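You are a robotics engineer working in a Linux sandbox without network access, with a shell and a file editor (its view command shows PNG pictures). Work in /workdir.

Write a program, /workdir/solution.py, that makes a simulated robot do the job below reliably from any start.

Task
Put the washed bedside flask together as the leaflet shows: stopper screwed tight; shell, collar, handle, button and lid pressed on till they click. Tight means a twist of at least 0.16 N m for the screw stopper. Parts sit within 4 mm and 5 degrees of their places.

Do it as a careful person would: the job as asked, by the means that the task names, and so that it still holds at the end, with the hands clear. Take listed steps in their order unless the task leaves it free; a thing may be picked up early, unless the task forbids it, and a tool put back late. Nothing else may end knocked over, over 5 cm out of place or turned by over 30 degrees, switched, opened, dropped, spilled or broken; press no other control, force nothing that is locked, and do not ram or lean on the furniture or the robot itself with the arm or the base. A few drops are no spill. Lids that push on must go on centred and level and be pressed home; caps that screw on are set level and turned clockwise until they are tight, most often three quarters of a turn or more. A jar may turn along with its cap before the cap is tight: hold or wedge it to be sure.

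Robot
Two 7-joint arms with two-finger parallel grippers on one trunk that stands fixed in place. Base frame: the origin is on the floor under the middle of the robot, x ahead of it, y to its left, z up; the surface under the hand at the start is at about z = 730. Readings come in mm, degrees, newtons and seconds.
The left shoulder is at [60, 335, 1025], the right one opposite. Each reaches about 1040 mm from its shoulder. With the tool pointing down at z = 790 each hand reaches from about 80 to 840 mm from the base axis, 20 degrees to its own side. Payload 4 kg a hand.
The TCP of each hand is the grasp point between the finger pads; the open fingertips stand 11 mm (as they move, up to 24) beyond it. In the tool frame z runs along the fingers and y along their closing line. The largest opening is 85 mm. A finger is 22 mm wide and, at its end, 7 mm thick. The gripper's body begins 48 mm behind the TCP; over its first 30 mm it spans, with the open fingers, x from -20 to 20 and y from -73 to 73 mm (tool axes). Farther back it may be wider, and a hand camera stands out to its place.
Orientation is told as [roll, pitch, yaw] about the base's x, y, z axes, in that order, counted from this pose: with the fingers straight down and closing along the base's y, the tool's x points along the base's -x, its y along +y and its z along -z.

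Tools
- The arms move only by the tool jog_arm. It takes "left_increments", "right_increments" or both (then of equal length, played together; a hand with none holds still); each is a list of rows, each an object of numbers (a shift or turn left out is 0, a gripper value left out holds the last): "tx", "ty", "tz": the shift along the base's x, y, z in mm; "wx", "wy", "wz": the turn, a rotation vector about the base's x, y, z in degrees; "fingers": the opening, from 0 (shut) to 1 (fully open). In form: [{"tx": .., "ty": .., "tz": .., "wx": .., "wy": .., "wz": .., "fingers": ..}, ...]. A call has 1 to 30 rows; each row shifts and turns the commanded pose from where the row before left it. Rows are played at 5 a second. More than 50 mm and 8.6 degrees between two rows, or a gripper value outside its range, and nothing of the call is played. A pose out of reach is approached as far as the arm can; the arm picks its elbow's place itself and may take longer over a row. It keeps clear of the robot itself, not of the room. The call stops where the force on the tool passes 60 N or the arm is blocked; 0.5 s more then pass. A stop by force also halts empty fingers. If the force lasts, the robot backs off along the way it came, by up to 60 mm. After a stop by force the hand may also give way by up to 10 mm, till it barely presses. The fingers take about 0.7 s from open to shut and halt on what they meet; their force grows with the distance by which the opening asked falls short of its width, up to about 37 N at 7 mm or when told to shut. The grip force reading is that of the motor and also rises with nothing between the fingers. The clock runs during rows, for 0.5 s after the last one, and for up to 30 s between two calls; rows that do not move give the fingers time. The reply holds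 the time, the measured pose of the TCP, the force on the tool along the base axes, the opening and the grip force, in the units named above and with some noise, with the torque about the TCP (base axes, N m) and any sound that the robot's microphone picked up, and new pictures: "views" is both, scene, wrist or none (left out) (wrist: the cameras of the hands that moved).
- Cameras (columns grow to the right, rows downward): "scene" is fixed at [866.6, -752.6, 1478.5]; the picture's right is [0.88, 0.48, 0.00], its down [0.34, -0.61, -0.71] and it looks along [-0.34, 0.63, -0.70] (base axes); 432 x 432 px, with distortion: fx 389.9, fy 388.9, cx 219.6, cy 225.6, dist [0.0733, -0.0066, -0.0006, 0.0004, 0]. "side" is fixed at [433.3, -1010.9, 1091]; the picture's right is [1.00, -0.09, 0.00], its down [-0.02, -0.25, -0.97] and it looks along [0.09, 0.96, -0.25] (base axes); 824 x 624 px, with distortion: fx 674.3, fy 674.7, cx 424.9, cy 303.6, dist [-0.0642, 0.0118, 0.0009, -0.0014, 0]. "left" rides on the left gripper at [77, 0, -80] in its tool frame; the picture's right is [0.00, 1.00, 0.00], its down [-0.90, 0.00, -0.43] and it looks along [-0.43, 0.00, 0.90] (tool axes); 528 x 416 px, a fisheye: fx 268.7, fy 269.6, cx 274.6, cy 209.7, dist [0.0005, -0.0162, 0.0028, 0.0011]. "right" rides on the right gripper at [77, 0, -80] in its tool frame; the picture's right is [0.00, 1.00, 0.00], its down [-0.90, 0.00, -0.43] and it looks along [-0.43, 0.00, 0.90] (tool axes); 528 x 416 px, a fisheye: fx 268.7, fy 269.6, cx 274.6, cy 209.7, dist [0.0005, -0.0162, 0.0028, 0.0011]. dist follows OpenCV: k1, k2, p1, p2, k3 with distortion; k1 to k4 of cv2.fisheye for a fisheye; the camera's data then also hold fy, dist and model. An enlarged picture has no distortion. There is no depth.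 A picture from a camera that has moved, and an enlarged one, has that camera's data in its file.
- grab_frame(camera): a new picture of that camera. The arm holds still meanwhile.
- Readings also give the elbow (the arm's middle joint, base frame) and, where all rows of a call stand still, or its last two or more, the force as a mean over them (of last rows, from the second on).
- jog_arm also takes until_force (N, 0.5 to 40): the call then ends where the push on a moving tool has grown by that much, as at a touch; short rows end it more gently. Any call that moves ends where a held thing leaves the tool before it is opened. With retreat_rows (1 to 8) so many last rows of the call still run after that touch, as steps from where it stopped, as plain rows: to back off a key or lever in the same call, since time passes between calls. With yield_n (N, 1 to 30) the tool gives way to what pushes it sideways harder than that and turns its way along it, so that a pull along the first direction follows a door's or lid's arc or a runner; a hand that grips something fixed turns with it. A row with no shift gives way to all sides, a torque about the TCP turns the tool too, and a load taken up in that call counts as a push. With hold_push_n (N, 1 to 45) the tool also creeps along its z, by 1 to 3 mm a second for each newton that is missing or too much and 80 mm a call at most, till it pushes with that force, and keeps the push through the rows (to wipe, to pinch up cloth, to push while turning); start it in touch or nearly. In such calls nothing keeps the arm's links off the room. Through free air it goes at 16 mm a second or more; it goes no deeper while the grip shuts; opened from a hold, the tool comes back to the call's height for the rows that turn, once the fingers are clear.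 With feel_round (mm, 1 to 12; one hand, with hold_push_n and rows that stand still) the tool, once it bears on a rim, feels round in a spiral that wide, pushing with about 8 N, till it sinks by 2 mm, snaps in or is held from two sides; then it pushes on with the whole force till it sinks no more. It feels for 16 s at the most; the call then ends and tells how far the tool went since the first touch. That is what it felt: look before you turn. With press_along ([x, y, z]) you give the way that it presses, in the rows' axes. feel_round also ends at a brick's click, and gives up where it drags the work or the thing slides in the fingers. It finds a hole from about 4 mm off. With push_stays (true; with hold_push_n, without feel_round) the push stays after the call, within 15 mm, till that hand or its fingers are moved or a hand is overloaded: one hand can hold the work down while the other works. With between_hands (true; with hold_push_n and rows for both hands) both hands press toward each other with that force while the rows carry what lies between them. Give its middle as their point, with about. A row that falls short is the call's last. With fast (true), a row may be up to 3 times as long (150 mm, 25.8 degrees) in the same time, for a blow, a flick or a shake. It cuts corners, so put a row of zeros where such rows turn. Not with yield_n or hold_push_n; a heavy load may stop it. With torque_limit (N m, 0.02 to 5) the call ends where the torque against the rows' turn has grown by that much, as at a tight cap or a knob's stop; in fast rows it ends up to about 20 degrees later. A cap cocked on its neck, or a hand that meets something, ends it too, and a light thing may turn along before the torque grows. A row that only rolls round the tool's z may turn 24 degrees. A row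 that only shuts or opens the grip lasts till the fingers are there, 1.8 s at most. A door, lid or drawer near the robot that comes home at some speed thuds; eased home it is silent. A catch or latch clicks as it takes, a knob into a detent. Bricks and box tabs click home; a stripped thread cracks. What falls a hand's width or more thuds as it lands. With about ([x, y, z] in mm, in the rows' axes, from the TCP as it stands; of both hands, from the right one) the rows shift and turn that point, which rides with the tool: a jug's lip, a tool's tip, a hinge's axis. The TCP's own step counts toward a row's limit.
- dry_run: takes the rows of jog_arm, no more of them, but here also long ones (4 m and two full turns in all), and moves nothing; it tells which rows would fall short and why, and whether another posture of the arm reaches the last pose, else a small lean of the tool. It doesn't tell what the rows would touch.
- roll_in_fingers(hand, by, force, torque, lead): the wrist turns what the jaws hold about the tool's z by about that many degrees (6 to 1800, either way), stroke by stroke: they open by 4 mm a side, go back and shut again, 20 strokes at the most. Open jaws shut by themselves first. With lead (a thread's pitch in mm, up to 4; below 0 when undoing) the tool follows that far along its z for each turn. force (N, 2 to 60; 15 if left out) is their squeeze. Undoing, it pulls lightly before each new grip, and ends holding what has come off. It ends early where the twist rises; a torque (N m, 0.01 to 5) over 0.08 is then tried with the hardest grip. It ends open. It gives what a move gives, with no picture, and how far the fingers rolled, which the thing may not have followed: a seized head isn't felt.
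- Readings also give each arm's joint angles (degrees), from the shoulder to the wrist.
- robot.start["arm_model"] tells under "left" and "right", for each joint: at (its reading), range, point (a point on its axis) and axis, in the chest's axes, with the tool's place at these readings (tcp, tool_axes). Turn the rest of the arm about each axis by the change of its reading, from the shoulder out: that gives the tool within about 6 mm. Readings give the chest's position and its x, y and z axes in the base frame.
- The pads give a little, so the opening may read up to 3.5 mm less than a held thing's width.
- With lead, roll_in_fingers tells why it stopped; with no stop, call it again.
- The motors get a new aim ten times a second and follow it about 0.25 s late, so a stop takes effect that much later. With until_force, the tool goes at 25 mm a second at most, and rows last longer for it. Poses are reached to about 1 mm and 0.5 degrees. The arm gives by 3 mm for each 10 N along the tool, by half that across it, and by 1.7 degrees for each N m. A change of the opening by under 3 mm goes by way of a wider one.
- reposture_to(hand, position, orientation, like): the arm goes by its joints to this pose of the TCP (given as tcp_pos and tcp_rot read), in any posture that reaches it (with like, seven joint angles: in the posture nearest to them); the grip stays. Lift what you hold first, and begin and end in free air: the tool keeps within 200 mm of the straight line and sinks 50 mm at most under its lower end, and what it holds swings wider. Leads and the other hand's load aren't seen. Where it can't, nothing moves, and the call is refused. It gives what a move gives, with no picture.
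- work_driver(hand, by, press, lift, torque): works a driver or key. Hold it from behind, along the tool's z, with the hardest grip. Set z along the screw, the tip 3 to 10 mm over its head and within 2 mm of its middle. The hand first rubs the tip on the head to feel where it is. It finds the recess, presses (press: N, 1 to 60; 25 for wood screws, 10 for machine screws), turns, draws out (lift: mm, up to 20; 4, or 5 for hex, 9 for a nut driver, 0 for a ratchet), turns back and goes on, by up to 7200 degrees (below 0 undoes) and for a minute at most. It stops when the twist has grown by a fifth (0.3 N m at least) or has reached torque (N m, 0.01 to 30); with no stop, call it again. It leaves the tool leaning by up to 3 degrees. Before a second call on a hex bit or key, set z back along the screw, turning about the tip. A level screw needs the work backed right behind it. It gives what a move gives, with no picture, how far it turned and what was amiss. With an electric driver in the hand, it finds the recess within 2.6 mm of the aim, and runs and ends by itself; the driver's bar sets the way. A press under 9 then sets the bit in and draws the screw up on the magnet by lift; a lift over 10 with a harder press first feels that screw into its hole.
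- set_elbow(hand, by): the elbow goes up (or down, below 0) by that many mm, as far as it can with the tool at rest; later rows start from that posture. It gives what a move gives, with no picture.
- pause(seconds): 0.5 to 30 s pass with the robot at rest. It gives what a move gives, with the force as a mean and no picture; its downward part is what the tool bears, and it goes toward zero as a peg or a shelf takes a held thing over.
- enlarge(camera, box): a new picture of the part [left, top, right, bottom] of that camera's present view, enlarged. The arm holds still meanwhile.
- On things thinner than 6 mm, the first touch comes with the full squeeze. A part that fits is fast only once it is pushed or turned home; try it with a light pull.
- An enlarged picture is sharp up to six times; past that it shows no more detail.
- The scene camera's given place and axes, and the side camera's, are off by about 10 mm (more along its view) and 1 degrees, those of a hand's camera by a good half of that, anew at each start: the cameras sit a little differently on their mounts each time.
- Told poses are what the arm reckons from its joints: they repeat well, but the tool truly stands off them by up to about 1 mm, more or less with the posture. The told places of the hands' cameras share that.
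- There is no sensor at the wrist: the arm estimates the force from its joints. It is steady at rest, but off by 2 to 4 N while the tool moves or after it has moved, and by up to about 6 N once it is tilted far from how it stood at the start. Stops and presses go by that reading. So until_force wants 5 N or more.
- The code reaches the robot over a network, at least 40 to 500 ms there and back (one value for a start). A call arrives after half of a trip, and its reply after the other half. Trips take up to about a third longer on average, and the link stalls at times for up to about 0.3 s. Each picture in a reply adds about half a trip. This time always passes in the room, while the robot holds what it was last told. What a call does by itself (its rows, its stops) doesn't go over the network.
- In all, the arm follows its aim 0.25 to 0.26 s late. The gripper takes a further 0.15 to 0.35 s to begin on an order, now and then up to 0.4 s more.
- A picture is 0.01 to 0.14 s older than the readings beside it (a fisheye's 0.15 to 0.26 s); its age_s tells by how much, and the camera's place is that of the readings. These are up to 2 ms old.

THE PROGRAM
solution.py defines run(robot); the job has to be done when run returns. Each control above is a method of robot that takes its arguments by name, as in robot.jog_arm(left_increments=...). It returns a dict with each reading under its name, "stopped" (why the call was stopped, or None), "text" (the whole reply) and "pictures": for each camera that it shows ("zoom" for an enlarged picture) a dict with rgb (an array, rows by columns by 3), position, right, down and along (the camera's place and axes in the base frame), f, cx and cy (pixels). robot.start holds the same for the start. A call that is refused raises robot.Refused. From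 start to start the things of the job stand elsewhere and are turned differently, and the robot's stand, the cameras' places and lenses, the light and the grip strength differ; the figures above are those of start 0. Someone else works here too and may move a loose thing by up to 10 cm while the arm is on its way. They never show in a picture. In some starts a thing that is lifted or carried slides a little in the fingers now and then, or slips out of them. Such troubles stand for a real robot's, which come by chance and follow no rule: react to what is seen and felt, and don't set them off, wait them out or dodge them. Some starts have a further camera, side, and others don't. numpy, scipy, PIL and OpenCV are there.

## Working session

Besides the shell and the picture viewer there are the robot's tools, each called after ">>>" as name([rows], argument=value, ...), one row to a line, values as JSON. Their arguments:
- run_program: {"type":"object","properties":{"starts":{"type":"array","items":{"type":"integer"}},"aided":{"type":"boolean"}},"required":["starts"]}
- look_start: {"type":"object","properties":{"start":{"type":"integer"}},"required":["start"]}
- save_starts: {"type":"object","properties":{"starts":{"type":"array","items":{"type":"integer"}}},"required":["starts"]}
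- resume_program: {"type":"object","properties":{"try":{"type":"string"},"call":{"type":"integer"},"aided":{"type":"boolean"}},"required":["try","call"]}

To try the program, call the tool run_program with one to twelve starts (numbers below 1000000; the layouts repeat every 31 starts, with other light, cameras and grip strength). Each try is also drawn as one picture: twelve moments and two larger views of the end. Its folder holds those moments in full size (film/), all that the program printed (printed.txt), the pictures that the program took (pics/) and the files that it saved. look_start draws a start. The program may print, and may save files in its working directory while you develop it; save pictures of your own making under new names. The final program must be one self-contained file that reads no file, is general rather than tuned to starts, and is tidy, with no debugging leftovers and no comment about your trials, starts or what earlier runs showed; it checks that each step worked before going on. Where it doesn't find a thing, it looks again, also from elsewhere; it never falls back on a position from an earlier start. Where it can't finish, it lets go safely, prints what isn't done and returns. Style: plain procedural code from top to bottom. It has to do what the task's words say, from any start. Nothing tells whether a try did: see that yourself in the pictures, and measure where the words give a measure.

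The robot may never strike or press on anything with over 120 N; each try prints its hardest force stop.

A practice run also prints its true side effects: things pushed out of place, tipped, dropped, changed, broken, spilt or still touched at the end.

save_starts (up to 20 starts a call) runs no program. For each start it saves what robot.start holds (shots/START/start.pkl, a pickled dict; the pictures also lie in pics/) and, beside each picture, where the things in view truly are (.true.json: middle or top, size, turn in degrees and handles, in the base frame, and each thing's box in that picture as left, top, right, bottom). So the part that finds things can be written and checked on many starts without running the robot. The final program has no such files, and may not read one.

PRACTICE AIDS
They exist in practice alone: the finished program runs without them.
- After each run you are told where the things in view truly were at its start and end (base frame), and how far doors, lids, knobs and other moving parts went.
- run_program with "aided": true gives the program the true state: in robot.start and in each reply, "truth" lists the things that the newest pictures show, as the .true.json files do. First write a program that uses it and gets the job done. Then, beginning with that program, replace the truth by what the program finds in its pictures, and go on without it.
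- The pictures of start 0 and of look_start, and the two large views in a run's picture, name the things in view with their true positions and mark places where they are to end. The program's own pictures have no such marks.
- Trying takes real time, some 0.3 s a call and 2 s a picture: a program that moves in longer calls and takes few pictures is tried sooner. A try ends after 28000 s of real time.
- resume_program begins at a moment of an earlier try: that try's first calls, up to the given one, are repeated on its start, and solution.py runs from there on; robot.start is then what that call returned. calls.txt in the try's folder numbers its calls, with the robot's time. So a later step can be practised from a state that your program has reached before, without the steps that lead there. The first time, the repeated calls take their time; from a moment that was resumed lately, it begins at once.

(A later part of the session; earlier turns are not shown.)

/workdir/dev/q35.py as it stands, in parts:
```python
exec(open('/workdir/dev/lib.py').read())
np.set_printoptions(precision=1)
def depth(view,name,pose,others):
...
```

```bash
cd /workdir && cat src/g_plan.py src/e_motion.py; cat dev/tail.py
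```

```text
# ---------------------------------------------------------------- planning

def arm_posture(hand, pose):
    """Joint angles, elbow and wrist of the arm when it holds this pose with its elbow up."""
    wrist = apply(pose, [0, 0, -TOOL_LENGTH])
    span = wrist - SHOULDERS[hand]
    length = np.linalg.norm(span)
    at_shoulder, at_wrist = (np.degrees(np.arccos(np.clip((a * a + length ** 2 - b * b) / (2 * a * length), -1, 1)))
                             for a, b in ((UPPER_ARM, FOREARM), (FOREARM, UPPER_ARM)))
    pitch, bend = np.degrees(np.arccos(span[2] / length)) - at_shoulder, at_shoulder + at_wrist
    upper_arm = frame(SHOULDERS[hand], (0, 0, heading(span))) @ frame(turn=(0, pitch, 0))
    local = (upper_arm @ frame(turn=(0, bend, 0)))[:3, :3].T @ pose[:3, :3]
    side = SIDES[hand]
    joints = [-side * heading(span), pitch, 0, bend, side * heading(local[:, 2]),
              np.degrees(np.arccos(np.clip(local[2, 2], -1, 1))), -side * heading(local[2])]
    return np.array(joints), apply(upper_arm, [0, 0, UPPER_ARM]), wrist


def within_limits(hand, pose):
    _, _, _, bend, roll, flex, _ = arm_posture(hand, pose)[0]
    return 10 < bend < 144 and abs(roll) < 160 and flex < 116


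def strain(hand, pose, spare=0.0):
    """How awkward the pose is for the arm; infinite when less than spare is left to a joint's limit."""
    joints, _, wrist = arm_posture(hand, pose)
    _, pitch, _, bend, roll, flex, spin = joints
    across = max(-SIDES[hand] * wrist[1], -SIDES[hand] * pose[1, 3])
    if min(bend - 17, 141 - bend, 135 - abs(roll), flex - 12, 113 - flex, 163 - abs(spin), 295 - across) < spare:
        return np.inf
    excess = [40 - bend, bend - 120, 10 - pitch, abs(roll) - 110, 30 - flex, (abs(spin) - 110) / 2, across - 220]
    return np.clip(excess, 0, None).sum() / 30


@functools.cache
def hand_points(opening):
    """Points on the fingers, the palm and the cameras, in the tool's frame."""
    blocks = [(-30, -38, -170, 30, 38, -70), (-38, -25, -170, 38, 25, -85), (-55, -20, -122, -30, 20, -85),
              (38, -22, -115, 100, 22, -76), (38, -45, -168, 77, 45, -138)]
    grids = [list(itertools.product(*np.linspace(block[:3], block[3:], 4).T)) for block in blocks]
    return np.vstack([*[link[::3] if index > 3 else link for index, link in enumerate(finger_links(opening))], *grids])


def arm_points(hand, pose, opening):
    """Points of the hand and of the arm's middle line, with the thickness around each."""
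    _, elbow, wrist = arm_posture(hand, pose)
    outside = apply(pose, hand_points(round(opening)))
    middle = np.vstack([np.linspace(apply(pose, [0, 0, -190]), wrist, 5), np.linspace(wrist, elbow, 9)])
    return np.vstack([np.insert(outside, 3, 0, axis=1), np.insert(middle, 3, 52, axis=1)])


def clearance(points, skip):
    """Distances of the points from the room and from the parts not skipped, where that is under 120."""
    cells = np.clip(np.round((points - CORNER) / STEP), 0, np.subtract(state["room"].shape, 1)).astype(int)
    gaps = state["room"][tuple(cells.T)]
    low, high = points[:, :2].min(0) - 180, points[:, :2].max(0) + 180
    for name, pose in state["places"].items():
        if name not in skip and (lying(pose) or np.all((pose[:2, 3] > low) & (pose[:2, 3] < high))):
            gaps = np.minimum(gaps, gap_to(name, pose, points))
    return gaps


def pose_cost(hand, pose, opening, skip, rise=0.0):
    """The cost of holding this pose and of rising from it."""
    if abs(pose[2, 1]) > 0.3 or apply(pose, hand_points(round(opening - 16)))[:, 2].min() < TABLE + 1:
        return np.inf
    cost = max(strain(hand, pose, 5), strain(hand, lifted(pose, rise), 3))
    if cost == np.inf:
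        return cost
    points = arm_points(hand, pose, opening)
    gap = np.min(clearance(points[:, :3], skip) - points[:, 3])
    above_tips = apply(inverse(pose), points[:, :3])[:, 2] < -25
    gap = min(gap, np.min((points[:, 2] - points[:, 3])[above_tips]) - TABLE)
    return cost + max(0, 25 - gap) ** 2 / 100 if gap > 4 else np.inf


def carry_height():
    """The height at which a load passes over all loose parts, wherever they may stand."""
    held = [name for name, _ in state["held"].values()]
    return 22 + max([70] + [HEIGHTS[name] for name in PARTS if name not in state["built"] + held])


def load_points(hand, opening):
    """Points on what the hand holds, or else its fingertips' middle, in the tool's frame."""
    name, in_hand = state["held"].get(hand, (None, None))
    return apply(in_hand, hull_points(name)) if name else np.array([[0, 0, finger_reach(opening)]])


def room_for(hand, poses, opening):
    """The least distance of the arm and its load from anything, over these poses."""
    load = load_points(hand, opening)
    points = np.vstack([np.vstack([arm_points(hand, pose, opening), np.insert(apply(pose, load), 3, 0, axis=1)])
                        for pose in poses])
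    return np.min(clearance(points[:, :3], state["held"].get(hand, [])[:1]) - points[:, 3])


def route(hand, start, end, opening):
    """Corners of a clear way from start to end: up over the loose things, across or around, and down."""
    load = load_points(hand, opening)
    least = [max(0, TABLE + carry_height() - apply(pose, load)[:, 2].min()) for pose in (start, end)]
    lifts = sorted(itertools.product((0, 25, 50, 80, 120, 160, 210, -50, -100), repeat=2),
                   key=lambda pair: sum(lift if lift >= 0 else 300 - lift for lift in pair))
    sideways = unit(np.cross([0, 0, 1], (end - start)[:3, 3]))
    widest, best = min(3, 2 * room_for(hand, [start], opening) - 1), None
    for aside, pair in itertools.product((0, 130, -130), lifts):
        corners = [lifted(pose, max(0, low + lift)) for pose, low, lift in zip((start, end), least, pair)]
        if aside:
            narrowest = min(way(hand, *corners), key=lambda pose: room_for(hand, [pose], opening))
            corners.insert(1, frame(aside * sideways) @ narrowest)
        if any(strain(hand, corner) == np.inf for corner in corners[int(strain(hand, start) == np.inf):]):
            continue
        poses = [pose for a, b in itertools.pairwise(corners) for pose in way(hand, a, b, 20)]
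        room = room_for(hand, [corners[0], *poses], opening) - abs(aside) / 26
        if room > widest + 0.5 and all(within_limits(hand, pose) for pose in poses):
            widest, best = room, [*corners, end]
        if widest > (12 if aside else 24):
            break
    return best


def grip_pose(name, turn, tilt):
    """The tool's pose in the frame of a standing part that it grips, and the part's width there."""
    width, depth, _ = GRIPS[name]
    offset = 0
    if name == "handle":
        width, offset = (46, 2) if turn % 180 else (width, -8)
    aside = np.clip(tilt / 4, -6, 6)
    height = HEIGHTS[name] - depth + (11 - abs(aside)) * abs(np.sin(np.radians(tilt)))
    return hand_pose((offset, 0, height), turn, tilt) @ frame((aside, 0, -finger_reach(width))), width


def standing_grips(name, for_flask):
    turns = {"handle": range(0, 360, 360 if for_flask else 90),
             "collar": [turn for turn in range(0, 360, 15) if abs(turn % 180 - 90) >= 45]}
    return [(tilt / 30 if tilt >= 0 else -tilt / 8, *grip_pose(name, turn, tilt))
            for turn in turns.get(name, range(0, 360, 15))
            for tilt in (range(-10, 51, 10) if for_flask else range(-30, 71, 10))]


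def girth_grip(name, turn, tilt, beyond):
    """The tool's pose in the part's frame with the fingertips that far beyond its girth, and the width."""
    width, middle = GIRTHS[name]
    if name == "handle" and turn % 180:
        width = 10.3
    return backed(hand_pose(middle, turn, tilt), finger_reach(width) - beyond), width


def fallen_grips(name):
    """Grips from above on a part that has fallen."""
    grips = []
    turns = range(0, 360, 90 if name == "handle" else 15)
    for turn, tilt, beyond in itertools.product(turns, range(-170, 181, 10), (9, 5, 2)):
        grip, width = girth_grip(name, turn, tilt, beyond)
        pose, outside = state["places"][name] @ grip, hand_points(round(width))
        lean = np.degrees(np.arccos(np.clip(-pose[2, 2], -1, 1)))
        if lean > 56 or name == "collar" and abs(turn % 180 - 90) < 40:
            continue
        if gap_to(name, np.eye(4), apply(grip, outside[outside[:, 2] < -30])).min() > 3:
            grips.append(((tilt / 90) ** 2 + (lean / 50) ** 2 + 3 / beyond + 4 * abs(pose[2, 1]), grip, width))
    return grips


def on_flask(pose):
    return pose[2, 3] > TABLE + 5 and upright(pose)


def plan_move(name, grips, goals):
    """The cheapest cost, hand, grip, width and goal for taking the part to one of the goals.

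    A grip is its cost, the tool's pose in the part's frame and the width. A goal is its cost, the
    part's pose and the height from which it comes down."""
    place, known, picks = state["places"][name], {}, []
    rise = entry_height(name) + 10 if on_flask(place) else carry_height()
    for hand, (cost, grip, width) in itertools.product(SIDES, grips):
        cost += pose_cost(hand, lifted(place @ grip, 20 * on_flask(place)), min(85, width + 16), [name], rise)
        if cost < np.inf:
            spin = lean_and_spin(hand, place @ grip)[1]
            cost += abs(spin - lean_and_spin(hand, tool_pose(hand))[1]) / 500 + 0.2 * (hand != state["working"])
            picks.append((cost, hand, grip, width, spin))
    best = (np.inf, None, None, None, None)
    for cost, hand, grip, width, spin in sorted(picks, key=lambda pick: pick[0]):
        for extra, goal, rise in goals:
            if cost + extra < best[0]:
                pose = lifted(goal @ grip, 20 * on_flask(goal))
                key = (hand, *np.round(pose, 1).ravel())
                if key not in known:
                    known[key] = pose_cost(hand, pose, min(85, width + 14), [name], rise), lean_and_spin(hand, pose)[1]
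                total = cost + extra + known[key][0] + abs(known[key][1] - spin) / 500
                if total < best[0]:
                    best = (total, hand, grip, width, goal)
    return best


def seat_pose(name, target, yaw=0):
    """Where the part goes on the flask, given the pose of the part that it is lined up with."""
    height = TABLE + SEATS[name][0] + THREAD_DEPTH * (name == "stopper")
    if name == "handle":
        return frame((*target[:2, 3], height), (0, 0, heading(target[:, 0]))) @ frame((HANDLE_OFFSET, 0, 0))
    return frame((*target[:2, 3], height), (0, 0, yaw))


def entry_height(name):
    """How far above its seat the part is clear of what it goes into."""
    top = max(state["places"][each][2, 3] + HEIGHTS[each] for each in state["built"])
    return 23 if name == "handle" else top + 6 - seat_pose(name, np.eye(4))[2, 3]


def top_pose(hand, name, place, spin=0):
    """The pose of the hand that fastens the part from above."""
    yaw = bearing(hand, place[:3, 3]) + 180 + spin
    if name == "stopper":
        return frame(place[:3, 3]) @ grip_pose(name, yaw, 0)[0]
    return backed(hand_pose(apply(place, [0, 0, HEIGHTS[name]]), yaw), finger_reach(PRESS_OPENING))


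def plan_side_grip(hand, name, place):
    """The cheapest cost and grip for holding the flask by its shell, or by its collar from the spout's side."""
    flask, outside = state["built"] + ["collar"], hand_points(85)
    collar = state["places"]["collar"]
    pieces = [("collar", collar)] + [("handle", seat_pose("handle", collar))] * (name == "collar" or "handle" in flask)
    plans = [(np.inf, None)]
    for turn, tilt in itertools.product(range(0, 360, 10), SIDE_TILTS[name]):
        grip = girth_grip(name, turn, tilt, 7)[0]
        pose, swing = place @ grip, heading(grip[:, 2]) * (name == "collar")
        crossing = SIDES[hand] * pose[1, 2]
        if crossing > 0.2 or abs(swing) > 55 or strain(hand, pose, 5) == np.inf:
            continue
        if all(gap_to(*piece, apply(pose, outside[outside[:, 2] < -30])).min() > 6 for piece in pieces):
            cost = max(pose_cost(hand, backed(pose, back), 85, flask) for back in (0, SIDE_RUN))
            plans.append((cost + 0.5 * (1 + crossing) + (swing / 70) ** 2, grip))
    return min(plans, key=lambda plan: plan[0])


def plan_fastening(name, held):
    """The cheapest cost, hand over the named part, hand that holds the flask, and grip on the held part."""
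    seat, plans = seat_pose(name, state["places"]["shell"]), []
    for hand, holder in itertools.permutations(SIDES):
        cost, grip = plan_side_grip(holder, held, state["places"][held])
        plans.append((cost + strain(hand, lifted(top_pose(hand, name, seat), 30), 3), hand, holder, grip))
    return min(plans, key=lambda plan: plan[0])


def later_cost(collar):
    """What it costs to fasten the flask and to fit the handle once the collar is in this pose."""
    stand, state["places"]["collar"] = state["places"]["collar"], collar
    cost = plan_fastening("collar", "shell")[0] + plan_fastening("lid", "collar")[0]
    if cost < np.inf:
        seat, grips = seat_pose("handle", collar), standing_grips("handle", True)
        costs = [extra + pose_cost(hand, lifted(seat @ grip, 20), 30, ["handle"], 70) + REGRIP_COST
                 for hand in SIDES for extra, grip, _ in grips]
        if "handle" in state["places"]:
            costs.append(plan_move("handle", grips, [(0, seat, 70)])[0])
        cost += min(costs)
    state["places"]["collar"] = stand
    return cost


def flask_goals(name):
    target = state["places"][SEATS[name][1]]
    if name == "handle":
        return [(0, seat_pose(name, target), 70)]
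    seats = [seat_pose(name, target, yaw) for yaw in range(0, 360, 15)]
    return [(later_cost(seat) if name == "collar" else 0, seat, entry_height(name) + 10) for seat in seats]


def spot_costs(name, spots):
    """How ill each spot suits the part: too far from or near to a shoulder, or crowded."""
    spans = np.array([np.linalg.norm((spots - shoulder)[:, :2], axis=1) for shoulder in SHOULDERS.values()])
    low, high = (clearance(spots + [0, 0, z], [name]) for z in (5, 100))
    low = low - RADII[name]
    cost = ((spans - 600).clip(0) + (380 - spans).clip(0)).sum(0) / 120 + (spans.min(0) - 610).clip(0) / 30
    if name == "foot":
        cost += (np.abs(spots[:, 1]) - 160).clip(0) / 50 + (np.abs(spots[:, 1]) - 272).clip(0)
    return cost + (40 - low).clip(0) / 30 + (110 - high).clip(0) / 80, low


def table_goals(name, ways=((0, np.eye(4)),), count=6):
    """Goals on the best free spots of the table, for each cost and way of resting."""
    low, high = state["table"].min((0, 1)), state["table"].max((0, 1))
    spots = np.array([(x, y, TABLE) for x in np.arange(low[0], high[0], 8) for y in np.arange(low[1], high[1], 8)
                      if cv2.pointPolygonTest(state["table"], (float(x), float(y)), True) > 8])
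    costs, gaps = spot_costs(name, spots)
    costs[gaps < 14] = np.inf
    goals = []
    for _ in range(count):
        cost, spot = costs.min(), spots[costs.argmin()]
        goals += [(cost + extra, frame(spot, (0, 0, yaw)) @ rest, carry_height())
                  for extra, rest in ways for yaw in range(0, 360, 15)]
        costs[np.linalg.norm(spots - spot, axis=1) < 60] = np.inf
    return goals


def plan_raising(name):
    """Plans to stand a fallen part up. A flat one may be let go aslant; one on its head is laid down first."""
    if state["places"][name][2, 2] < -0.9:
        rest = resting(name, FALLS[name][0])
        ways = [(0, rest @ frame(turn=(0, 0, roll))) for roll in range(0, 360, 90 if name == "handle" else 30)]
        ways = [each for each in ways if name != "collar" or abs(each[1][2, 0]) < 0.55]
    else:
        ways = [(0, np.eye(4))] + [(2, resting(name, (0, 22, 0)))] * (RADII[name] > 1.2 * HEIGHTS[name])
    return plan_move(name, fallen_grips(name), table_goals(name, ways, 4))


def plan_step(name):
    """Plans to take the part to the flask or, where that is awkward, to a handier spot first."""
    if not upright(state["places"][name]):
        return plan_raising(name)
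    if name == "foot":
        return plan_move(name, standing_grips(name, False), table_goals(name))
    direct = plan_move(name, standing_grips(name, True), flask_goals(name))
    if direct[0] < (2 * REGRIP_COST + 3 * (name == "collar") if name not in state["shifted"] else np.inf):
        return direct
    detour = plan_move(name, standing_grips(name, False), table_goals(name))
    return detour if detour[0] + REGRIP_COST < direct[0] else direct


# ---------------------------------------------------------------- moving the arms

def call(control, **arguments):
    """Calls the robot, and keeps its newest readings and the sounds that it heard."""
    reply = getattr(state["robot"], control)(**arguments)
    if "left_tcp_pos" in reply:
        state["readings"] = reply
    for line in reply["text"].splitlines():
        if line.startswith("heard"):
            state["sounds"] += re.findall(r"snap|click|pop|crack|thud", line)
            state["clicks"] += line.count("snap")
            state["popped"] += line.count("pop")
    return reply


def reading(hand, name):
    return np.array(state["readings"][f"{hand}_{name}"], float)


def tool_pose(hand):
    turn = Rotation.from_euler("xyz", reading(hand, "tcp_rot"), degrees=True)
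    return frame(reading(hand, "tcp_pos"), turn.as_rotvec(degrees=True)) @ DOWN


def hand_pose(position, yaw, tilt=0):
    """A tool pose whose fingers point down, swung by tilt toward the camera's side."""
    return frame(position, (0, 0, yaw)) @ frame(turn=(0, tilt, 0)) @ DOWN


def bearing(hand, position):
    return heading(position[:2] - SHOULDERS[hand][:2])


def middle_yaw(hand, pose):
    """The tool's yaw in the middle of the wrist's range."""
    return bearing(hand, apply(pose, [0, 0, -TOOL_LENGTH])) + 180


def lean_and_spin(hand, pose):
    """The tool's swing away from straight down, and its yaw counted from the middle yaw."""
    lean = unit(np.cross([0, 0, -1], pose[:3, 2])) * np.degrees(np.arccos(np.clip(-pose[2, 2], -1, 1)))
    return lean, wrap(heading(-(frame(turn=-lean) @ pose)[:, 0]) - middle_yaw(hand, pose))


def way(hand, start, end, pace=45.0):
    """Poses from start to end, a row apart, that never wind the wrist through its stop."""
    (lean0, spin0), (lean1, spin1) = lean_and_spin(hand, start), lean_and_spin(hand, end)
    yaw0, yaw1 = spin0 + middle_yaw(hand, start), spin1 + middle_yaw(hand, end)
    shift, swing = end[:3, 3] - start[:3, 3], np.linalg.norm(lean1 - lean0)
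    angle = np.sqrt(swing ** 2 + (yaw1 - yaw0) ** 2 + swing * abs(yaw1 - yaw0))
    count = int(max(np.linalg.norm(shift) / pace, angle / 8)) + 1
    return [frame(start[:3, 3] + t * shift, lean0 + t * (lean1 - lean0)) @ hand_pose((0, 0, 0), yaw0 + t * (yaw1 - yaw0))
            for t in np.arange(1, count + 1) / count]


def aimed_pose(hand):
    """The pose that the arm aims at. It rounds its aim, so only part of a small miss is a true one."""
    aim, tool = state["aim"].get(hand, tool_pose(hand)), tool_pose(hand)
    miss, rounding = np.array([*(tool - aim)[:3, 3], *turn_of(tool @ inverse(aim))]), np.repeat([0.5, 0.25], 3)
    return moved(aim, miss - np.clip(0.7 * miss, -rounding, rounding), aim[:3, 3])


def play(hand, poses, opening=None, rest=0, **options):
    """Leads the tool through the poses, and gives the reason if it was stopped."""
    aim, rows = aimed_pose(hand), []
    for pose in poses:
        step = np.round([*(pose - aim)[:3, 3], *turn_of(pose @ inverse(aim))], 1)
        rows.append(dict(zip(("tx", "ty", "tz", "wx", "wy", "wz"), step.tolist())))
        aim = moved(aim, step, aim[:3, 3])
    state["aim"][hand] = aim
    rows += [{"tx": 0.0} for _ in range(rest)]
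    if opening is not None:
        rows[0]["fingers"] = float(np.clip(opening / 85, 0, 1))
    for first in range(0, len(rows), 30):
        stopped = call("jog_arm", **{f"{hand}_increments": rows[first:first + 30]}, **options)["stopped"]
        if stopped:
            return stopped
    return None


def nudge(hand, height):
    """Shifts the arm's aim up or down, whether or not the tool can follow."""
    call("jog_arm", **{f"{hand}_increments": [{"tz": float(height)}]})


def move(hand, pose, pace=45.0, **options):
    return play(hand, way(hand, tool_pose(hand), pose, pace), **options)



# ======== dev tail
import pickle, traceback, os
np.set_printoptions(precision=1,suppress=True,linewidth=200)
DEV={'n':0,'views':[],'truth':{},'log':open('dev.txt','w')}
def dlog(*a): print(f"[{DEV['n']} {state['readings'].get('t',0):.0f}s]",*a,file=DEV['log'],flush=True)
def _wrap(name):
    def deco(f):
        old=globals()[name]; globals()[name]=functools.wraps(old)(lambda *a,**k:f(old,*a,**k))
    return deco
@_wrap('call')
def _(old,control,**k):
    r=old(control,**k); DEV['n']+=1
    if r.get('truth'): DEV['truth']={t['name'].split()[-1]:t for t in r['truth']}
    ex=[l for l in r['text'].split('\n') if l and not l.startswith(('left','right','chest','t:'))]
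    h='left' if 'left_increments' in k else 'right' if 'right_increments' in k else k.get('hand')
    if control=='pause': dlog('    pause Tz',r['left_ft_torque'][2],r['right_ft_torque'][2],'F',r['left_contact_force'],r['right_contact_force'],_true('stopper') and _true('collar') and (_true('collar')[1]-_true('stopper')[1]-DEV.get('rel0',0))%360+360,*ex)
    if h: dlog('   ',control[:3],h[0],len(k.get(h+'_increments',[])),{a:b for a,b in k.items() if 'incre' not in a and a!='hand'} or '',r[h+'_tcp_pos'],r[h+'_tcp_rot'],'F',r[h+'_contact_force'],'Tz',r[h+'_ft_torque'][2],'op',r[h+'_opening'],r[h+'_grip_force'],'J',np.round(r[h+'_joint angles']).astype(int),*ex)
    return r
def _true(n):
    t=DEV['truth'].get(n)
    return t and (np.array(t['centre']),t['yaw'],t.get('tilt'),t.get('foot_top_z'))
def _err(n,p):
    t=_true(n)
    if not t or p is None: return ''
    return f"err {apply(p,[3.5*(n=='collar'),0,HEIGHTS[n]/2])-t[0]} dyaw {wrap(heading(p[:,0])-t[1])*(n in BOXES):.1f} tilt {t[2]} z {t[3]}"
@_wrap('refine')
def _(old,*a,**k):
    r=old(*a,**k); DEV['last']=r; DEV.setdefault('all',[]).append(r); return r
@_wrap('close_view')
def _(old,hand,name,pose,margin):
    v=old(hand,name,pose,margin)
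    DEV['views'].append(dict(n=DEV['n'],hand=hand,name=name,pose=pose,tool=v['tool'],opening=v['opening'],lens={k:x for k,x in v['lens'].items() if k!='rgb'},truth=DEV['truth'],mount=dict(state['mount']),held=dict(state['held']),places=dict(state['places']),by=[f.name for f in traceback.extract_stack() if f.name not in('_','<lambda>')][-3:]))
    return v
@_wrap('wide_view')
def _(old,hand):
    v=old(hand)
    DEV['views'].append(dict(n=DEV['n'],hand=hand,name=None,tool=v['tool'],opening=v['opening'],lens={k:x for k,x in v['lens'].items() if k!='rgb'},truth=DEV['truth'],mount=dict(state['mount']),held=dict(state['held']),places=dict(state['places'])))
    return v
@_wrap('sight')
def _(old,hand,name,pose,*a,**k):
    r=old(hand,name,pose,*a,**k); p,s=DEV['last']
    dlog('SIGHT',name,'ok' if r is not None else 'MISS',f'{s:.2f}',p[:3,3],'moved',(p-pose)[:3,3],_err(name,p)); return r
@_wrap('check_grip')
def _(old,hand):
    n,g=state['held'][hand]; DEV['all']=[]; r=old(hand); d=state['held'][hand][1]
    dlog('GRIP',n,'firm' if r else 'SLID',[round(float(s),2) for p,s in DEV['all']],'d',(d-g)[:3,3],turn_of(d@inverse(g))[1].round(1),_err(n,held_pose(hand))); return r
@_wrap('inspect')
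def _(old,n,g):
    DEV['all']=[]; p,s=old(n,g); dlog('INSPECT',n,f'{s:.2f}',middle_of(n,p),'axis',p[:3,2],[round(float(s),2) for p,s in DEV['all']],_err(n,p)); return p,s
@_wrap('plan_fastening')
def _(old,n,h):
    r=old(n,h)
    if n in state['built']: dlog('FASTEN',n,round(r[0],1),r[1:3])
    return r
@_wrap('plan_step')
def _(old,name):
    r=old(name); dlog('PLAN',name,round(r[0],1),r[1],*([] if r[1] is None else ['tilt',np.degrees(np.arcsin(r[2][2,0])).round(),'goal',r[4][:3,3],heading(r[4][:,0]).round()])); return r
def print(*a,**k):
    import builtins
    if not k: dlog('TROUBLE',*a); a=[str(x)[:90] for x in a]
    builtins.print(*a,**k)
def _checkpoint(tag):
    dlog('=====',tag)
    s={k:v for k,v in state.items() if k not in('robot','readings','room','first view','aim')}
    pickle.dump(s,open(f"state{DEV['n']}.pkl",'wb'))
    if not os.path.exists('room.pkl'): pickle.dump({'first view':{h:{**v,'fields':{}} for h,v in state['first view'].items()}},open('room.pkl','wb'))
@_wrap('fit')
def _(old,name): _checkpoint(name); return old(name)
@_wrap('fasten')
def _(old,n):
    _checkpoint('fasten '+n); rel=lambda:_true('stopper') and _true('collar') and _true('collar')[1]-_true('stopper')[1]
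    a=rel(); DEV.setdefault('rel0',a or 0); a=a and DEV['rel0']
    try: return old(n)
    finally:
        if n=='stopper' and a is not None and rel() is not None: print('turned',(rel()-a)%360+360)
@_wrap('search_flask')
def _(old): _checkpoint('search_flask'); return old()
@_wrap('refasten')
def _(old): _checkpoint('refasten'); print('POP'); return old()
@_wrap('search')
def _(old,n): _checkpoint('search '+n); return old(n)
@_wrap('table_fits')
def _(old,v,n,*a,**k):
    r=old(v,n,*a,**k); dlog('FITS',n,[(*middle_of(n,p)[:2].round().astype(int).tolist(),round(float(p[2,2]),1),round(float(s),2)) for p,s in r[:4]]); return r
@_wrap('survey')
def _(old):
    if state['robot'].start['t']>1:
        state.update(pickle.loads(zlib.decompress(base64.b64decode(RESUME)))); DEV['n']=RESUME_N; map_room(); return
    old(); dlog('MOUNT',[(m[:3,3],turn_of(m)) for m in state['mount'].values()])
    for n,p in state['places'].items(): dlog('FOUND',n,p[:2,3],heading(p[:,0]).round())
@_wrap('run')
def _(old,robot):
    try: old(robot)
    except Exception as e: dlog(traceback.format_exc()); print('CRASH',repr(e)[:200],state['built'][-1:])
    finally: pickle.dump(DEV['views'],open('views.pkl','wb')); dlog('END')
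```

```bash
cd /workdir && cat src/c_geom.py src/f_survey.py
```

```text
# ---------------------------------------------------------------- geometry

def frame(position=(0, 0, 0), turn=(0, 0, 0)):
    """The pose with this position and rotation vector."""
    pose = np.eye(4)
    pose[:3, :3] = cv2.Rodrigues(np.radians(np.array(turn, float)))[0]
    pose[:3, 3] = position
    return pose


def apply(pose, points):
    return np.asarray(points, float) @ pose[:3, :3].T + pose[:3, 3]


def lifted(pose, height):
    return frame((0, 0, height)) @ pose


def backed(pose, distance):
    return pose @ frame((0, 0, -distance))


def inverse(pose):
    return np.linalg.inv(pose)


def turn_of(rotation):
    return Rotation.from_matrix(rotation[:3, :3]).as_rotvec(degrees=True)


def unit(vectors):
    return vectors / (np.linalg.norm(vectors, axis=-1, keepdims=True) + 1e-12)


def heading(vector):
    return np.degrees(np.arctan2(vector[1], vector[0]))


def wrap(angle):
    return (angle + 180) % 360 - 180


def line_points(a, b, spacing):
    """Points along a line, with their direction."""
    count = max(2, int(np.linalg.norm(b - a) / spacing))
    points = a + (np.arange(count)[:, None] + 0.5) / count * (b - a)
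    return np.hstack([points, np.tile(unit(b - a), (count, 1))])


def box_corners(box):
    return np.array(list(itertools.product(*zip(box[:3], box[3:]))), float)


@functools.cache
def box_lines(box, spacing):
    corners = box_corners(box)
    return np.vstack([line_points(corners[i], corners[i | bit], spacing)
                      for i in range(8) for bit in (1, 2, 4) if not i & bit])


def hidden(name, points, eye):
    """Tells which points the part hides from the eye, all in the part's frame."""
    ray = unit(eye - points)
    blocked = np.zeros(len(points), bool)
    profile = PROFILES.get(name, [])
    for (r0, z0, _), (r1, z1, _) in zip(profile, profile[1:]):
        if abs(z1 - z0) < 1e-6:
            t = (z0 - points[:, 2]) / (ray[:, 2] + 1e-9)
            r = np.hypot(*(points + t[:, None] * ray).T[:2])
            blocked |= (t > 1.2) & ((r - r0) * (r - r1) < 0)
            continue
        slope = (r1 - r0) / (z1 - z0)
        radius = r0 + slope * (points[:, 2] - z0)
        a = (ray[:, :2] ** 2).sum(1) - (slope * ray[:, 2]) ** 2 + 1e-12
        b = (ray[:, :2] * points[:, :2]).sum(1) - radius * slope * ray[:, 2]
        root = b * b - a * ((points[:, :2] ** 2).sum(1) - radius ** 2)
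        for sign in (-1, 1):
            t = (-b + sign * np.sqrt(np.abs(root))) / a
            z = points[:, 2] + t * ray[:, 2]
            blocked |= (root > 0) & (t > 1.2) & ((z - z0) * (z - z1) < 0)
    for box in BOXES.get(name, []):
        t = (np.reshape(box, (2, 1, 3)) - points) / (ray + 1e-9)
        blocked |= t.max(0).min(1) > np.maximum(t.min(0).max(1), 0) + 0.3
    return blocked


def outline(name, eye, near=True):
    """Rows of point and direction on the edges that the eye sees, in the part's frame."""
    spacing = 2.0 if near else 3.0
    rows = [box_lines(box, spacing) for box in BOXES.get(name, [])]
    for line, side in itertools.product(LINES.get(name, []), (-1, 1)):
        rows.append(line_points(*np.reshape(line, (2, 3)) * [1.0, side, 1.0], spacing))
    profile = PROFILES.get(name, [])
    for r, z, sharp in profile:
        if 0 < sharp <= 1 + near:
            angle = np.linspace(0, 2 * np.pi, int(2 * np.pi * r / spacing), endpoint=False)
            c, s = np.cos(angle), np.sin(angle)
            rows.append(np.column_stack([r * c, r * s, z + 0 * c, -s, c, 0 * c]))
    for (r0, z0, _), (r1, z1, _) in zip(profile, profile[1:]):
        if z1 - z0 > 3:
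            cosine = (r0 + (r1 - r0) * (eye[2] - z0) / (z1 - z0)) / (np.hypot(*eye[:2]) + 1e-9)
            for sign in (-1, 1) if abs(cosine) < 1 else ():
                angle = np.arctan2(eye[1], eye[0]) + sign * np.arccos(cosine)
                c, s = np.cos(angle), np.sin(angle)
                rows.append(line_points(np.array([r0 * c, r0 * s, z0]), np.array([r1 * c, r1 * s, z1]), spacing))
    rows = np.vstack(rows)
    return rows[~hidden(name, rows[:, :3], eye)]


def gap_to(name, pose, points):
    """Distances of the points from the part."""
    x, y, z = np.moveaxis(apply(inverse(pose), points), -1, 0)
    return np.min([np.hypot((np.hypot(x - middle, y) - radius).clip(0), np.maximum(z - top, bottom - z).clip(0))
                   for middle, radius, bottom, top in SOLIDS[name]], 0)


@functools.cache
def hull_points(name):
    """Points on the outside of the part, in its own frame."""
    return np.array([(middle + radius * np.cos(angle), radius * np.sin(angle), z)
                     for middle, radius, bottom, top in SOLIDS[name]
                     for z in np.linspace(bottom, top, 2 + int((top - bottom) / 40))
                     for angle in np.linspace(0, 2 * np.pi, 4 + int(radius / 3), endpoint=False)])


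def middle_of(name, pose):
    return apply(pose, [0, 0, HEIGHTS[name] / 2])


def top_of(name, pose):
    return apply(pose, hull_points(name))[:, 2].max()


def upright(pose):
    return pose[2, 2] > 0.999


def lying(pose):
    return abs(pose[2, 2]) < 0.9


def resting(name, turn):
    """The pose of the part that rests in this turn on level ground, with its middle over the origin."""
    pose = frame(turn=turn) @ frame((0, 0, -HEIGHTS[name] / 2))
    corners = ([(side * r, 0, z) for r, z, _ in PROFILES[name] for side in (-1, 1)] if name in PROFILES
               else np.vstack([[0, 0, 0], *map(box_corners, BOXES[name])]))
    return lifted(pose, -apply(pose, corners)[:, 2].min())


def rests(name, turn=(0, 0, 0)):
    """The resting pose in as many yaws as it takes to find the part."""
    pose = resting(name, turn)
    count = int(HEIGHTS[name] / 4) + 14 if lying(pose) else 18 if name == "handle" else 1
    return [frame(turn=(0, 0, yaw)) @ pose for yaw in np.linspace(0, 360, count, endpoint=False)]

# ---------------------------------------------------------------- finding things on the table

def table_match(view, name, rest):
    """Maps of edge match and share in sight over the table, for a part that rests in this way."""
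    tile = level_grid((TILE - STEP) / 2, STEP)
    size = TILE // STEP
    maps = np.zeros((2, TILES[0] * size, TILES[1] * size), np.float32)
    light = view["log"].mean(2) * view["free"]
    dimmest = np.percentile(light, 90) - 0.8
    for i, j in np.ndindex(*TILES):
        pose = frame(CORNER + [(i + 0.5) * TILE, (j + 0.5) * TILE, 0]) @ rest
        if np.mean(sample(light, project(view, pose[:3, 3] + tile[::17])) > dimmest) > 0.03:
            maps[:, i * size:(i + 1) * size, j * size:(j + 1) * size] = edge_match(
                view, name, pose, tile, STEP, most=60).reshape(2, size, size)
    return maps


def likely_places(views, name, rest, slack=0, count=4):
    """The best matching poses on the table; slack is how far the views may disagree."""
    match, in_sight = sum(ndimage.maximum_filter(table_match(view, name, rest), 2 * (slack // STEP) + 1, axes=(1, 2))
                          for view in views)
    score = ndimage.gaussian_filter(match / (in_sight + 1.0), 0.4)
    peaks = np.argwhere((score == ndimage.maximum_filter(score, 11)) & (score > 0))
    peaks = peaks[np.argsort(-score[tuple(peaks.T)])[:count]]
    return [(score[i, j], frame(CORNER + [(i + 0.5) * STEP, (j + 0.5) * STEP, 0]) @ rest) for i, j in peaks]


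def adjust_mounts(sightings, places, reach, search=0):
    """One step of fitting the cameras' mounts and the parts' places together.

    A sighting is a view and a part's name, or a view and the finger pads. With search, each part is
    first looked for that far around its place."""
    columns = {key: 6 * index for index, key in enumerate([*SIDES, *places])}
    rows = []
    for view, name in sightings:
        pose = found = places.get(name, view["tool"])
        if search and name in places:
            found, score = slide_search([view], name, pose, level_grid(search, 2), 2)
            if score < 0.12:
                continue
        points, pixels, normals = seen_edges(view, name, found)
        if len(points) < 8:
            continue
        scale = pixels_per_mm(view, points.mean(0))
        offsets, weights = find_edges(view, pixels, normals, max(min(reach, 1.5) * scale, 1.0))
        points += pose[:3, 3] - found[:3, 3]
        expected = project(view, points)
        jacobian = np.zeros((len(points), 6 * len(columns)))
        for index, twist in enumerate(0.1 * np.eye(6)):
            camera = camera_pose(view) @ frame(twist[:3], twist[3:])
            jacobian[:, columns[view["hand"]] + index] = ((project(view, points, camera) - expected) * normals).sum(1)
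            if name in places and index in table_freedoms(name, pose):
                shifted = project(view, apply(moved(np.eye(4), twist, pose[:3, 3]), points))
                jacobian[:, columns[name] + index] = ((shifted - expected) * normals).sum(1)
        offsets += ((pixels - expected) * normals).sum(1)
        window = max(reach * scale, 0.7)
        rows.append(np.column_stack([10 * jacobian / window, offsets / window, weights]))
    rows = np.vstack(rows)
    step = solve_robustly(rows[:, :-2], rows[:, -2], rows[:, -1], 1.2, np.full(6 * len(columns), 0.02 / reach ** 2))
    for key, first in columns.items():
        twist = step[first:first + 6]
        if key in SIDES:
            state["mount"][key] = state["mount"][key] @ frame(twist[:3], twist[3:])
        else:
            places[key] = moved(places[key], twist, places[key][:3, 3])


def table_freedoms(name, pose):
    return [0, 1, 5] if name in BOXES or lying(pose) else [0, 1]


def unmasked(view):
    return {**view, "free": np.ones_like(view["free"]), "fields": {}}


def centre_on_fingers(views):
    """Shifts the camera's mount so that it sees its own open fingers where they are."""
    hand, ticks = views[0]["hand"], np.arange(-21, 21.1, 1.4)
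    shifts = np.array(list(itertools.product(ticks, repeat=3)))
    match = sum(edge_match(unmasked(view), "fingers", view["tool"], shifts @ camera_pose(view)[:3, :3].T, 1.4)[0]
                for view in views)
    state["mount"][hand] = state["mount"][hand] @ frame(-shifts[match.argmax()])


def table_colour(views):
    colours = np.vstack([view["log"][::4, ::4][view["free"][::4, ::4] > 0] for view in views])
    light = colours.mean(1)
    return np.median(colours[light > np.percentile(light, 75)], 0)


def colour_match(views, name, pose):
    """How well the colour along the outline suits the part, from 0.3 to 1."""
    edges = [(view, seen_edges(view, name, pose)[1]) for view in views]
    colours = [sample(view["log"], pixels) - state["white"][view["hand"]] for view, pixels in edges if len(pixels)]
    red, green, blue = np.vstack([np.zeros(3), *colours]).mean(0)
    shades = np.outer(np.linspace(0.5, 1.7, 25), TINTS.get(name, (0.01, -0.01)))
    miss = np.linalg.norm(shades - [red - green, blue - green], axis=1).min()
    return 0.3 + 0.7 * np.exp(-(max(0, miss - 0.04) / 0.06) ** 2)


def unoccupied(name, pose, places):
    return all(gap_to(other, place, middle_of(name, pose)) > 5 for other, place in places.items() if other != name)


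def table_fits(views, name, poses, slack=0, count=10, near=None):
    """Fitted poses of the part on free places of the table with their scores, the best first."""
    peaks = [(score, pose) for rest in poses if views for score, pose in likely_places(views, name, rest, slack, 20)
             if near is None or np.linalg.norm(middle_of(name, pose) - near) < 260]
    fits = []
    for _, pose in sorted(peaks, key=lambda peak: -peak[0]):
        repeats = sum(np.linalg.norm((middle_of(name, pose) - middle_of(name, other))[:2]) < 25 for other, _ in fits)
        if len(fits) == count or repeats > 1 or not unoccupied(name, pose, state["places"]):
            continue
        if name == "collar":
            turned = [pose @ frame(turn=(0, 0, yaw)) for yaw in range(0, 360, 8)]
            pose = max((slide_search(views, name, each, level_grid(2, 2), 3) for each in turned), key=lambda e: e[1])[0]
        pose, share = refine(views, name, pose, np.eye(6)[table_freedoms(name, pose)], reaches=(3, 2, 1.5, 1))
        in_sight = sum(edge_match(view, name, pose, np.zeros((1, 3)), STEP)[1, 0] for view in views)
        in_reach = min(np.linalg.norm((pose[:3, 3] - shoulder)[:2]) for shoulder in SHOULDERS.values()) < 940
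        trust = in_sight / (in_sight + len(views) / 8) * (1 if in_reach else 0.5)
        fits.append((pose, share * trust * colour_match(views, name, pose)))
    return sorted(fits, key=lambda fit: -fit[1])


def find_parts(views):
    """Calibrates the hand cameras on the plainest parts, then finds the others."""
    fingers = [(unmasked(view), "fingers") for view in views if view["opening"] > 84]
    places = {name: table_fits(views, name, rests(name), STEP, 1)[0][0] for name in ("foot", "shell", "collar", "strainer")}
    for reach, search in ((5, 8), (2, 4), (1.2, 0)):
        adjust_mounts([*itertools.product(views, places), *fingers], places, reach, search)
    fits = [(score, name, pose) for name in PARTS
            for pose, score in table_fits(views, name, rests(name), count=3 if name in places else 10)]
    places = {}
    for score, name, pose in sorted(fits, key=lambda fit: -fit[0]):
        if score > 0.17 and name not in places and unoccupied(name, pose, places):
            places[name] = pose
    for reach in (1.5, 1.0, 0.7, 0.5):
        adjust_mounts([*itertools.product(views, places), *fingers], places, reach)
    return places


def agreed_edges(views):
    """Points in the room at which several views see the same edge, with the weight of each."""
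    ground = np.dstack([*np.indices(np.multiply(TILES, TILE // STEP)) * STEP, np.zeros(np.multiply(TILES, TILE // STEP))])
    images = [cv2.GaussianBlur(view["log"], (0, 0), 0.8) for view in views]
    found = []
    for height in range(0, 310, 6):
        points = ground + CORNER + [0, 0, height]
        total, power, count = 0, 0, 0
        for view, image in zip(views, images):
            pixels = project(view, points)
            free, level = cv2.erode(sample(view["free"], pixels), np.ones((5, 5))), sample(image, pixels)
            slope = np.dstack([cv2.Sobel(level, -1, 1, 0), cv2.Sobel(level, -1, 0, 1)])
            size = np.einsum("ijk,ijk->ij", slope, slope)
            total = total + slope * (free / np.sqrt(size + 0.3))[..., None]
            power, count = power + free * size / (size + 0.3), count + free
        pairs = cv2.blur(np.einsum("ijk,ijk->ij", total, total) - power, (3, 3))
        agreed = (pairs > 0.55 * count * (count - 1) + 1.2) & (cv2.erode(count, np.ones((3, 3))) > 2.5)
        found.append(np.column_stack([points[agreed], pairs[agreed] / count[agreed] ** 1.6]))
    return np.vstack(found)


def find_obstacles(views, places):
    """A map of how high other things than the parts stand on the table."""
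    edges = agreed_edges(views)
    points, weights = edges[:, :3], edges[:, 3]
    votes = np.zeros(len(points))
    for view in views:
        pixels = project(view, points)
        seen = ndimage.map_coordinates(view["free"], pixels.T[::-1], order=0) > 0
        cells = tuple(pixels[seen].round().astype(int).T[::-1])
        best = np.zeros(view["free"].shape)
        np.maximum.at(best, cells, weights[seen])
        votes[seen] += np.where(weights[seen] > 0.92 * ndimage.maximum_filter(best, 3)[cells], 1, -1.5)
    keep = (votes > 0) & (points[:, 2] > TABLE + 10) & (points[:, 0] > 240)
    for name, pose in places.items():
        keep &= gap_to(name, pose, points) > np.where(points[:, 2] > TABLE + 25, 16, 35)
    heights = np.zeros(np.multiply(TILES, TILE // STEP))
    np.maximum.at(heights, tuple(((points[keep] - CORNER)[:, :2] // STEP).astype(int).T), points[keep, 2] - TABLE)
    clusters = ndimage.label(ndimage.binary_dilation(heights, iterations=2))[0]
    return heights * (np.bincount(clusters.ravel(), heights.ravel() > 0) >= 14)[clusters]


def map_room():
    """Maps the distance from all but the parts. What lies far from them counts as blocked."""
    cells = np.dstack(np.indices(state["heights"].shape)) * STEP + CORNER[:2]
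    for name, pose in state["places"].items():
        middle = middle_of(name, pose)
        state["heights"][gap_to(name, pose, np.insert(cells, 2, middle[2], axis=2)) < 12] = 0
        state["known"].append(middle[:2])
    inside = cv2.fillConvexPoly(np.zeros(cells.shape[:2], np.uint8),
                                cv2.convexHull(np.int32((state["known"] - CORNER[:2])[:, ::-1] / STEP)), 1)
    unknown = STEP * ndimage.distance_transform_edt(1 - inside) > 160
    empty = np.arange(100) * STEP >= np.where(unknown, 1000, ndimage.grey_closing(state["heights"], 5))[..., None]
    state["room"] = (STEP * ndimage.distance_transform_edt(empty) - STEP).astype(np.float32)
```

```bash
cd /workdir && export OPENBLAS_NUM_THREADS=1 && sed -i "s/^np.set_printoptions(precision=1)/np.set_printoptions(precision=1); state['built']=[]/" dev/q35.py && (python dev/q35.py runs/027_start14 runs/027_start10 runs/027_start15 runs/027_start16 > v/q35a.txt 2>&1 & python dev/q35.py runs/025_start1 runs/025_start9 runs/025_start20 runs/027_start13 > v/q35b.txt 2>&1; wait); cat v/q35a.txt v/q35b.txt
```

```text
027_start14 err 0.82 0.7 share 0.57 0.7 0.72 min 0.26 0.47 0.49
    l 3.3 lin-3.2 lin-1.7 lin-0.6 lin-0.6 lin+0.1 lin-0.6 lin+0.4 lin-0.4 lin+0.7 lin-0.6 lin+0.0 lin-0.0
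    r 0.6 cus-0.8 cus-0.5 foo+0.0 cus+2.7 she-0.4 she-0.7 foo-1.4
027_start10 err 1.28 1.27 share 0.73 0.81 0.81 min 0.46 0.43 0.43
    l 0.5 lin-1.0 lin-0.0 she+6.3 lin-2.3 col-2.4 col-1.3 han+1.2 han+2.0 str-0.2 str+0.1 col+0.0 str+0.1
    r 0.3 cus+1.6 cus+0.8 foo+0.5 cus-0.6 she+0.8 she+0.2 foo-0.0 spa-0.8 spa-0.4 lin+0.3 spa-3.0 sea+1.0 sea-0.1 lin+1.8 sea-0.9 col+0.6 col+0.2 she+9.1 col-3.2 han-0.8 han-0.3 han-0.1
027_start15 err 0.74 0.79 share 0.75 0.78 0.79 min 0.52 0.58 0.6
    l -0.2 she+2.9 she-0.7 foo-1.8
    r 2.5 cus-0.4 cus+0.3 foo+0.1 cus+2.8 lin-2.1 lin-0.9 she+2.6 lin-1.4 spa-1.4 spa-0.6 lin+0.1 spa-0.8 sea-0.0 sea-0.4 lin+1.9 sea-1.4 col+0.2 col-0.3 she+10.0 col-2.7 col-2.0 col-1.0
027_start16 err 0.73 0.7 share 0.77 0.79 0.81 min 0.32 0.42 0.47
    l 6.6 spa-1.1 spa-0.4 lin-0.6 spa-0.6 sto+1.0 sto+0.0 col+0.5 sto-0.1 but-13.0 but-12.1 but-5.4
    r 0.6 foo-0.3 foo+0.0 cus+0.1 cus+0.1 foo+0.0 cus+3.0 she-0.8 she-1.5 foo-0.5 lin-0.3 lin-0.3 she+6.2 lin-1.6 sea-1.9 sea-1.2 lin+1.4 sea-1.8 col+1.2 col-0.3 she+5.9 col-3.0 col-1.9
025_start1 err 1.01 0.91 share 0.73 0.8 0.82 min 0.5 0.59 0.63
    l 0.3 cus-0.6 cus-0.1 foo-0.2 cus+3.2 she-1.7 she-1.5 she-0.1 she-1.0 she+0.3 she-0.6 she+1.1 she+0.4 foo-0.0 she-1.6 han+2.5 han+0.8 col-1.5
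    r -0.4 lin-1.2 lin-0.7 she+2.9 lin-1.5 spa-1.5 spa-0.6 spa-0.5 spa-0.0 lin+0.4 spa-0.8 sea-0.1 sea-0.3 sea+0.1 sea-0.4 lin+1.8 sea-1.2 col+0.5 col+0.2 col+0.2 she+6.2 col-3.0 col-1.8
025_start9 err 0.83 0.88 share 0.71 0.83 0.83 min 0.5 0.58 0.62
    l 1.8 she-0.7 she-0.8 foo-0.8 lin-0.6 lin-0.6 lin-0.1 lin-0.1 she+2.9 lin-1.8 spa-0.2 spa-0.4 spa-0.0 spa-0.1 lin+0.2 spa-0.9 sea-0.3 sea-0.2 lin+1.4 sea-1.1 col-0.8 sto+1.1 sto+0.2
    r -0.6 cus-0.9 cus-0.2 foo+0.1 cus-0.1 col-0.3 col-0.3 she+6.1 col-3.6 she+2.9 han+0.1 han-1.0 col-1.0 str-0.8 str-0.8 col+0.1 str-0.1 col+3.0
025_start20 err 0.97 0.88 share 0.76 0.82 0.83 min 0.37 0.37 0.32
    l 0.6 cus-1.1 cus+0.2 foo+0.0 cus+2.1 she-0.3 she-0.7 foo-0.5 lin-0.8 lin-0.1 she+2.5 lin-0.9 spa-1.3 spa-0.4 lin-0.3 spa+11.7 sea-0.6 sea-0.4 sea-0.2 sea+0.1 lin+1.0 sea-1.0 col+0.9
    r -0.7 she+8.6 han-1.2 han-1.7 col+0.4
027_start13 err 1.04 1.02 share 0.73 0.83 0.84 min 0.34 0.35 0.36
    l 2.1 she-0.5 she-0.4 foo-0.6 lin-1.5 lin+0.2 she+3.2 lin-1.1 col-2.3 col-1.2 str+0.9 str+0.5 col+0.3 str+0.0 sto+0.1 sto+0.0 col+1.0 sto+0.4 sto+0.2 sto-0.1 sto+0.3 col+0.1 sto+0.4
    r 1.5 cus-1.1 cus-0.6 foo-0.2 cus+3.0 spa-2.0 spa-1.2 lin-0.4 spa-0.7 sea-0.3 sea-0.1 lin+1.0 sea-1.0 col+0.6 col+0.3 she+5.4 col-3.3 han+1.2 han-1.3 col-0.3 lid+0.3 lid-0.0 lid+0.1
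```

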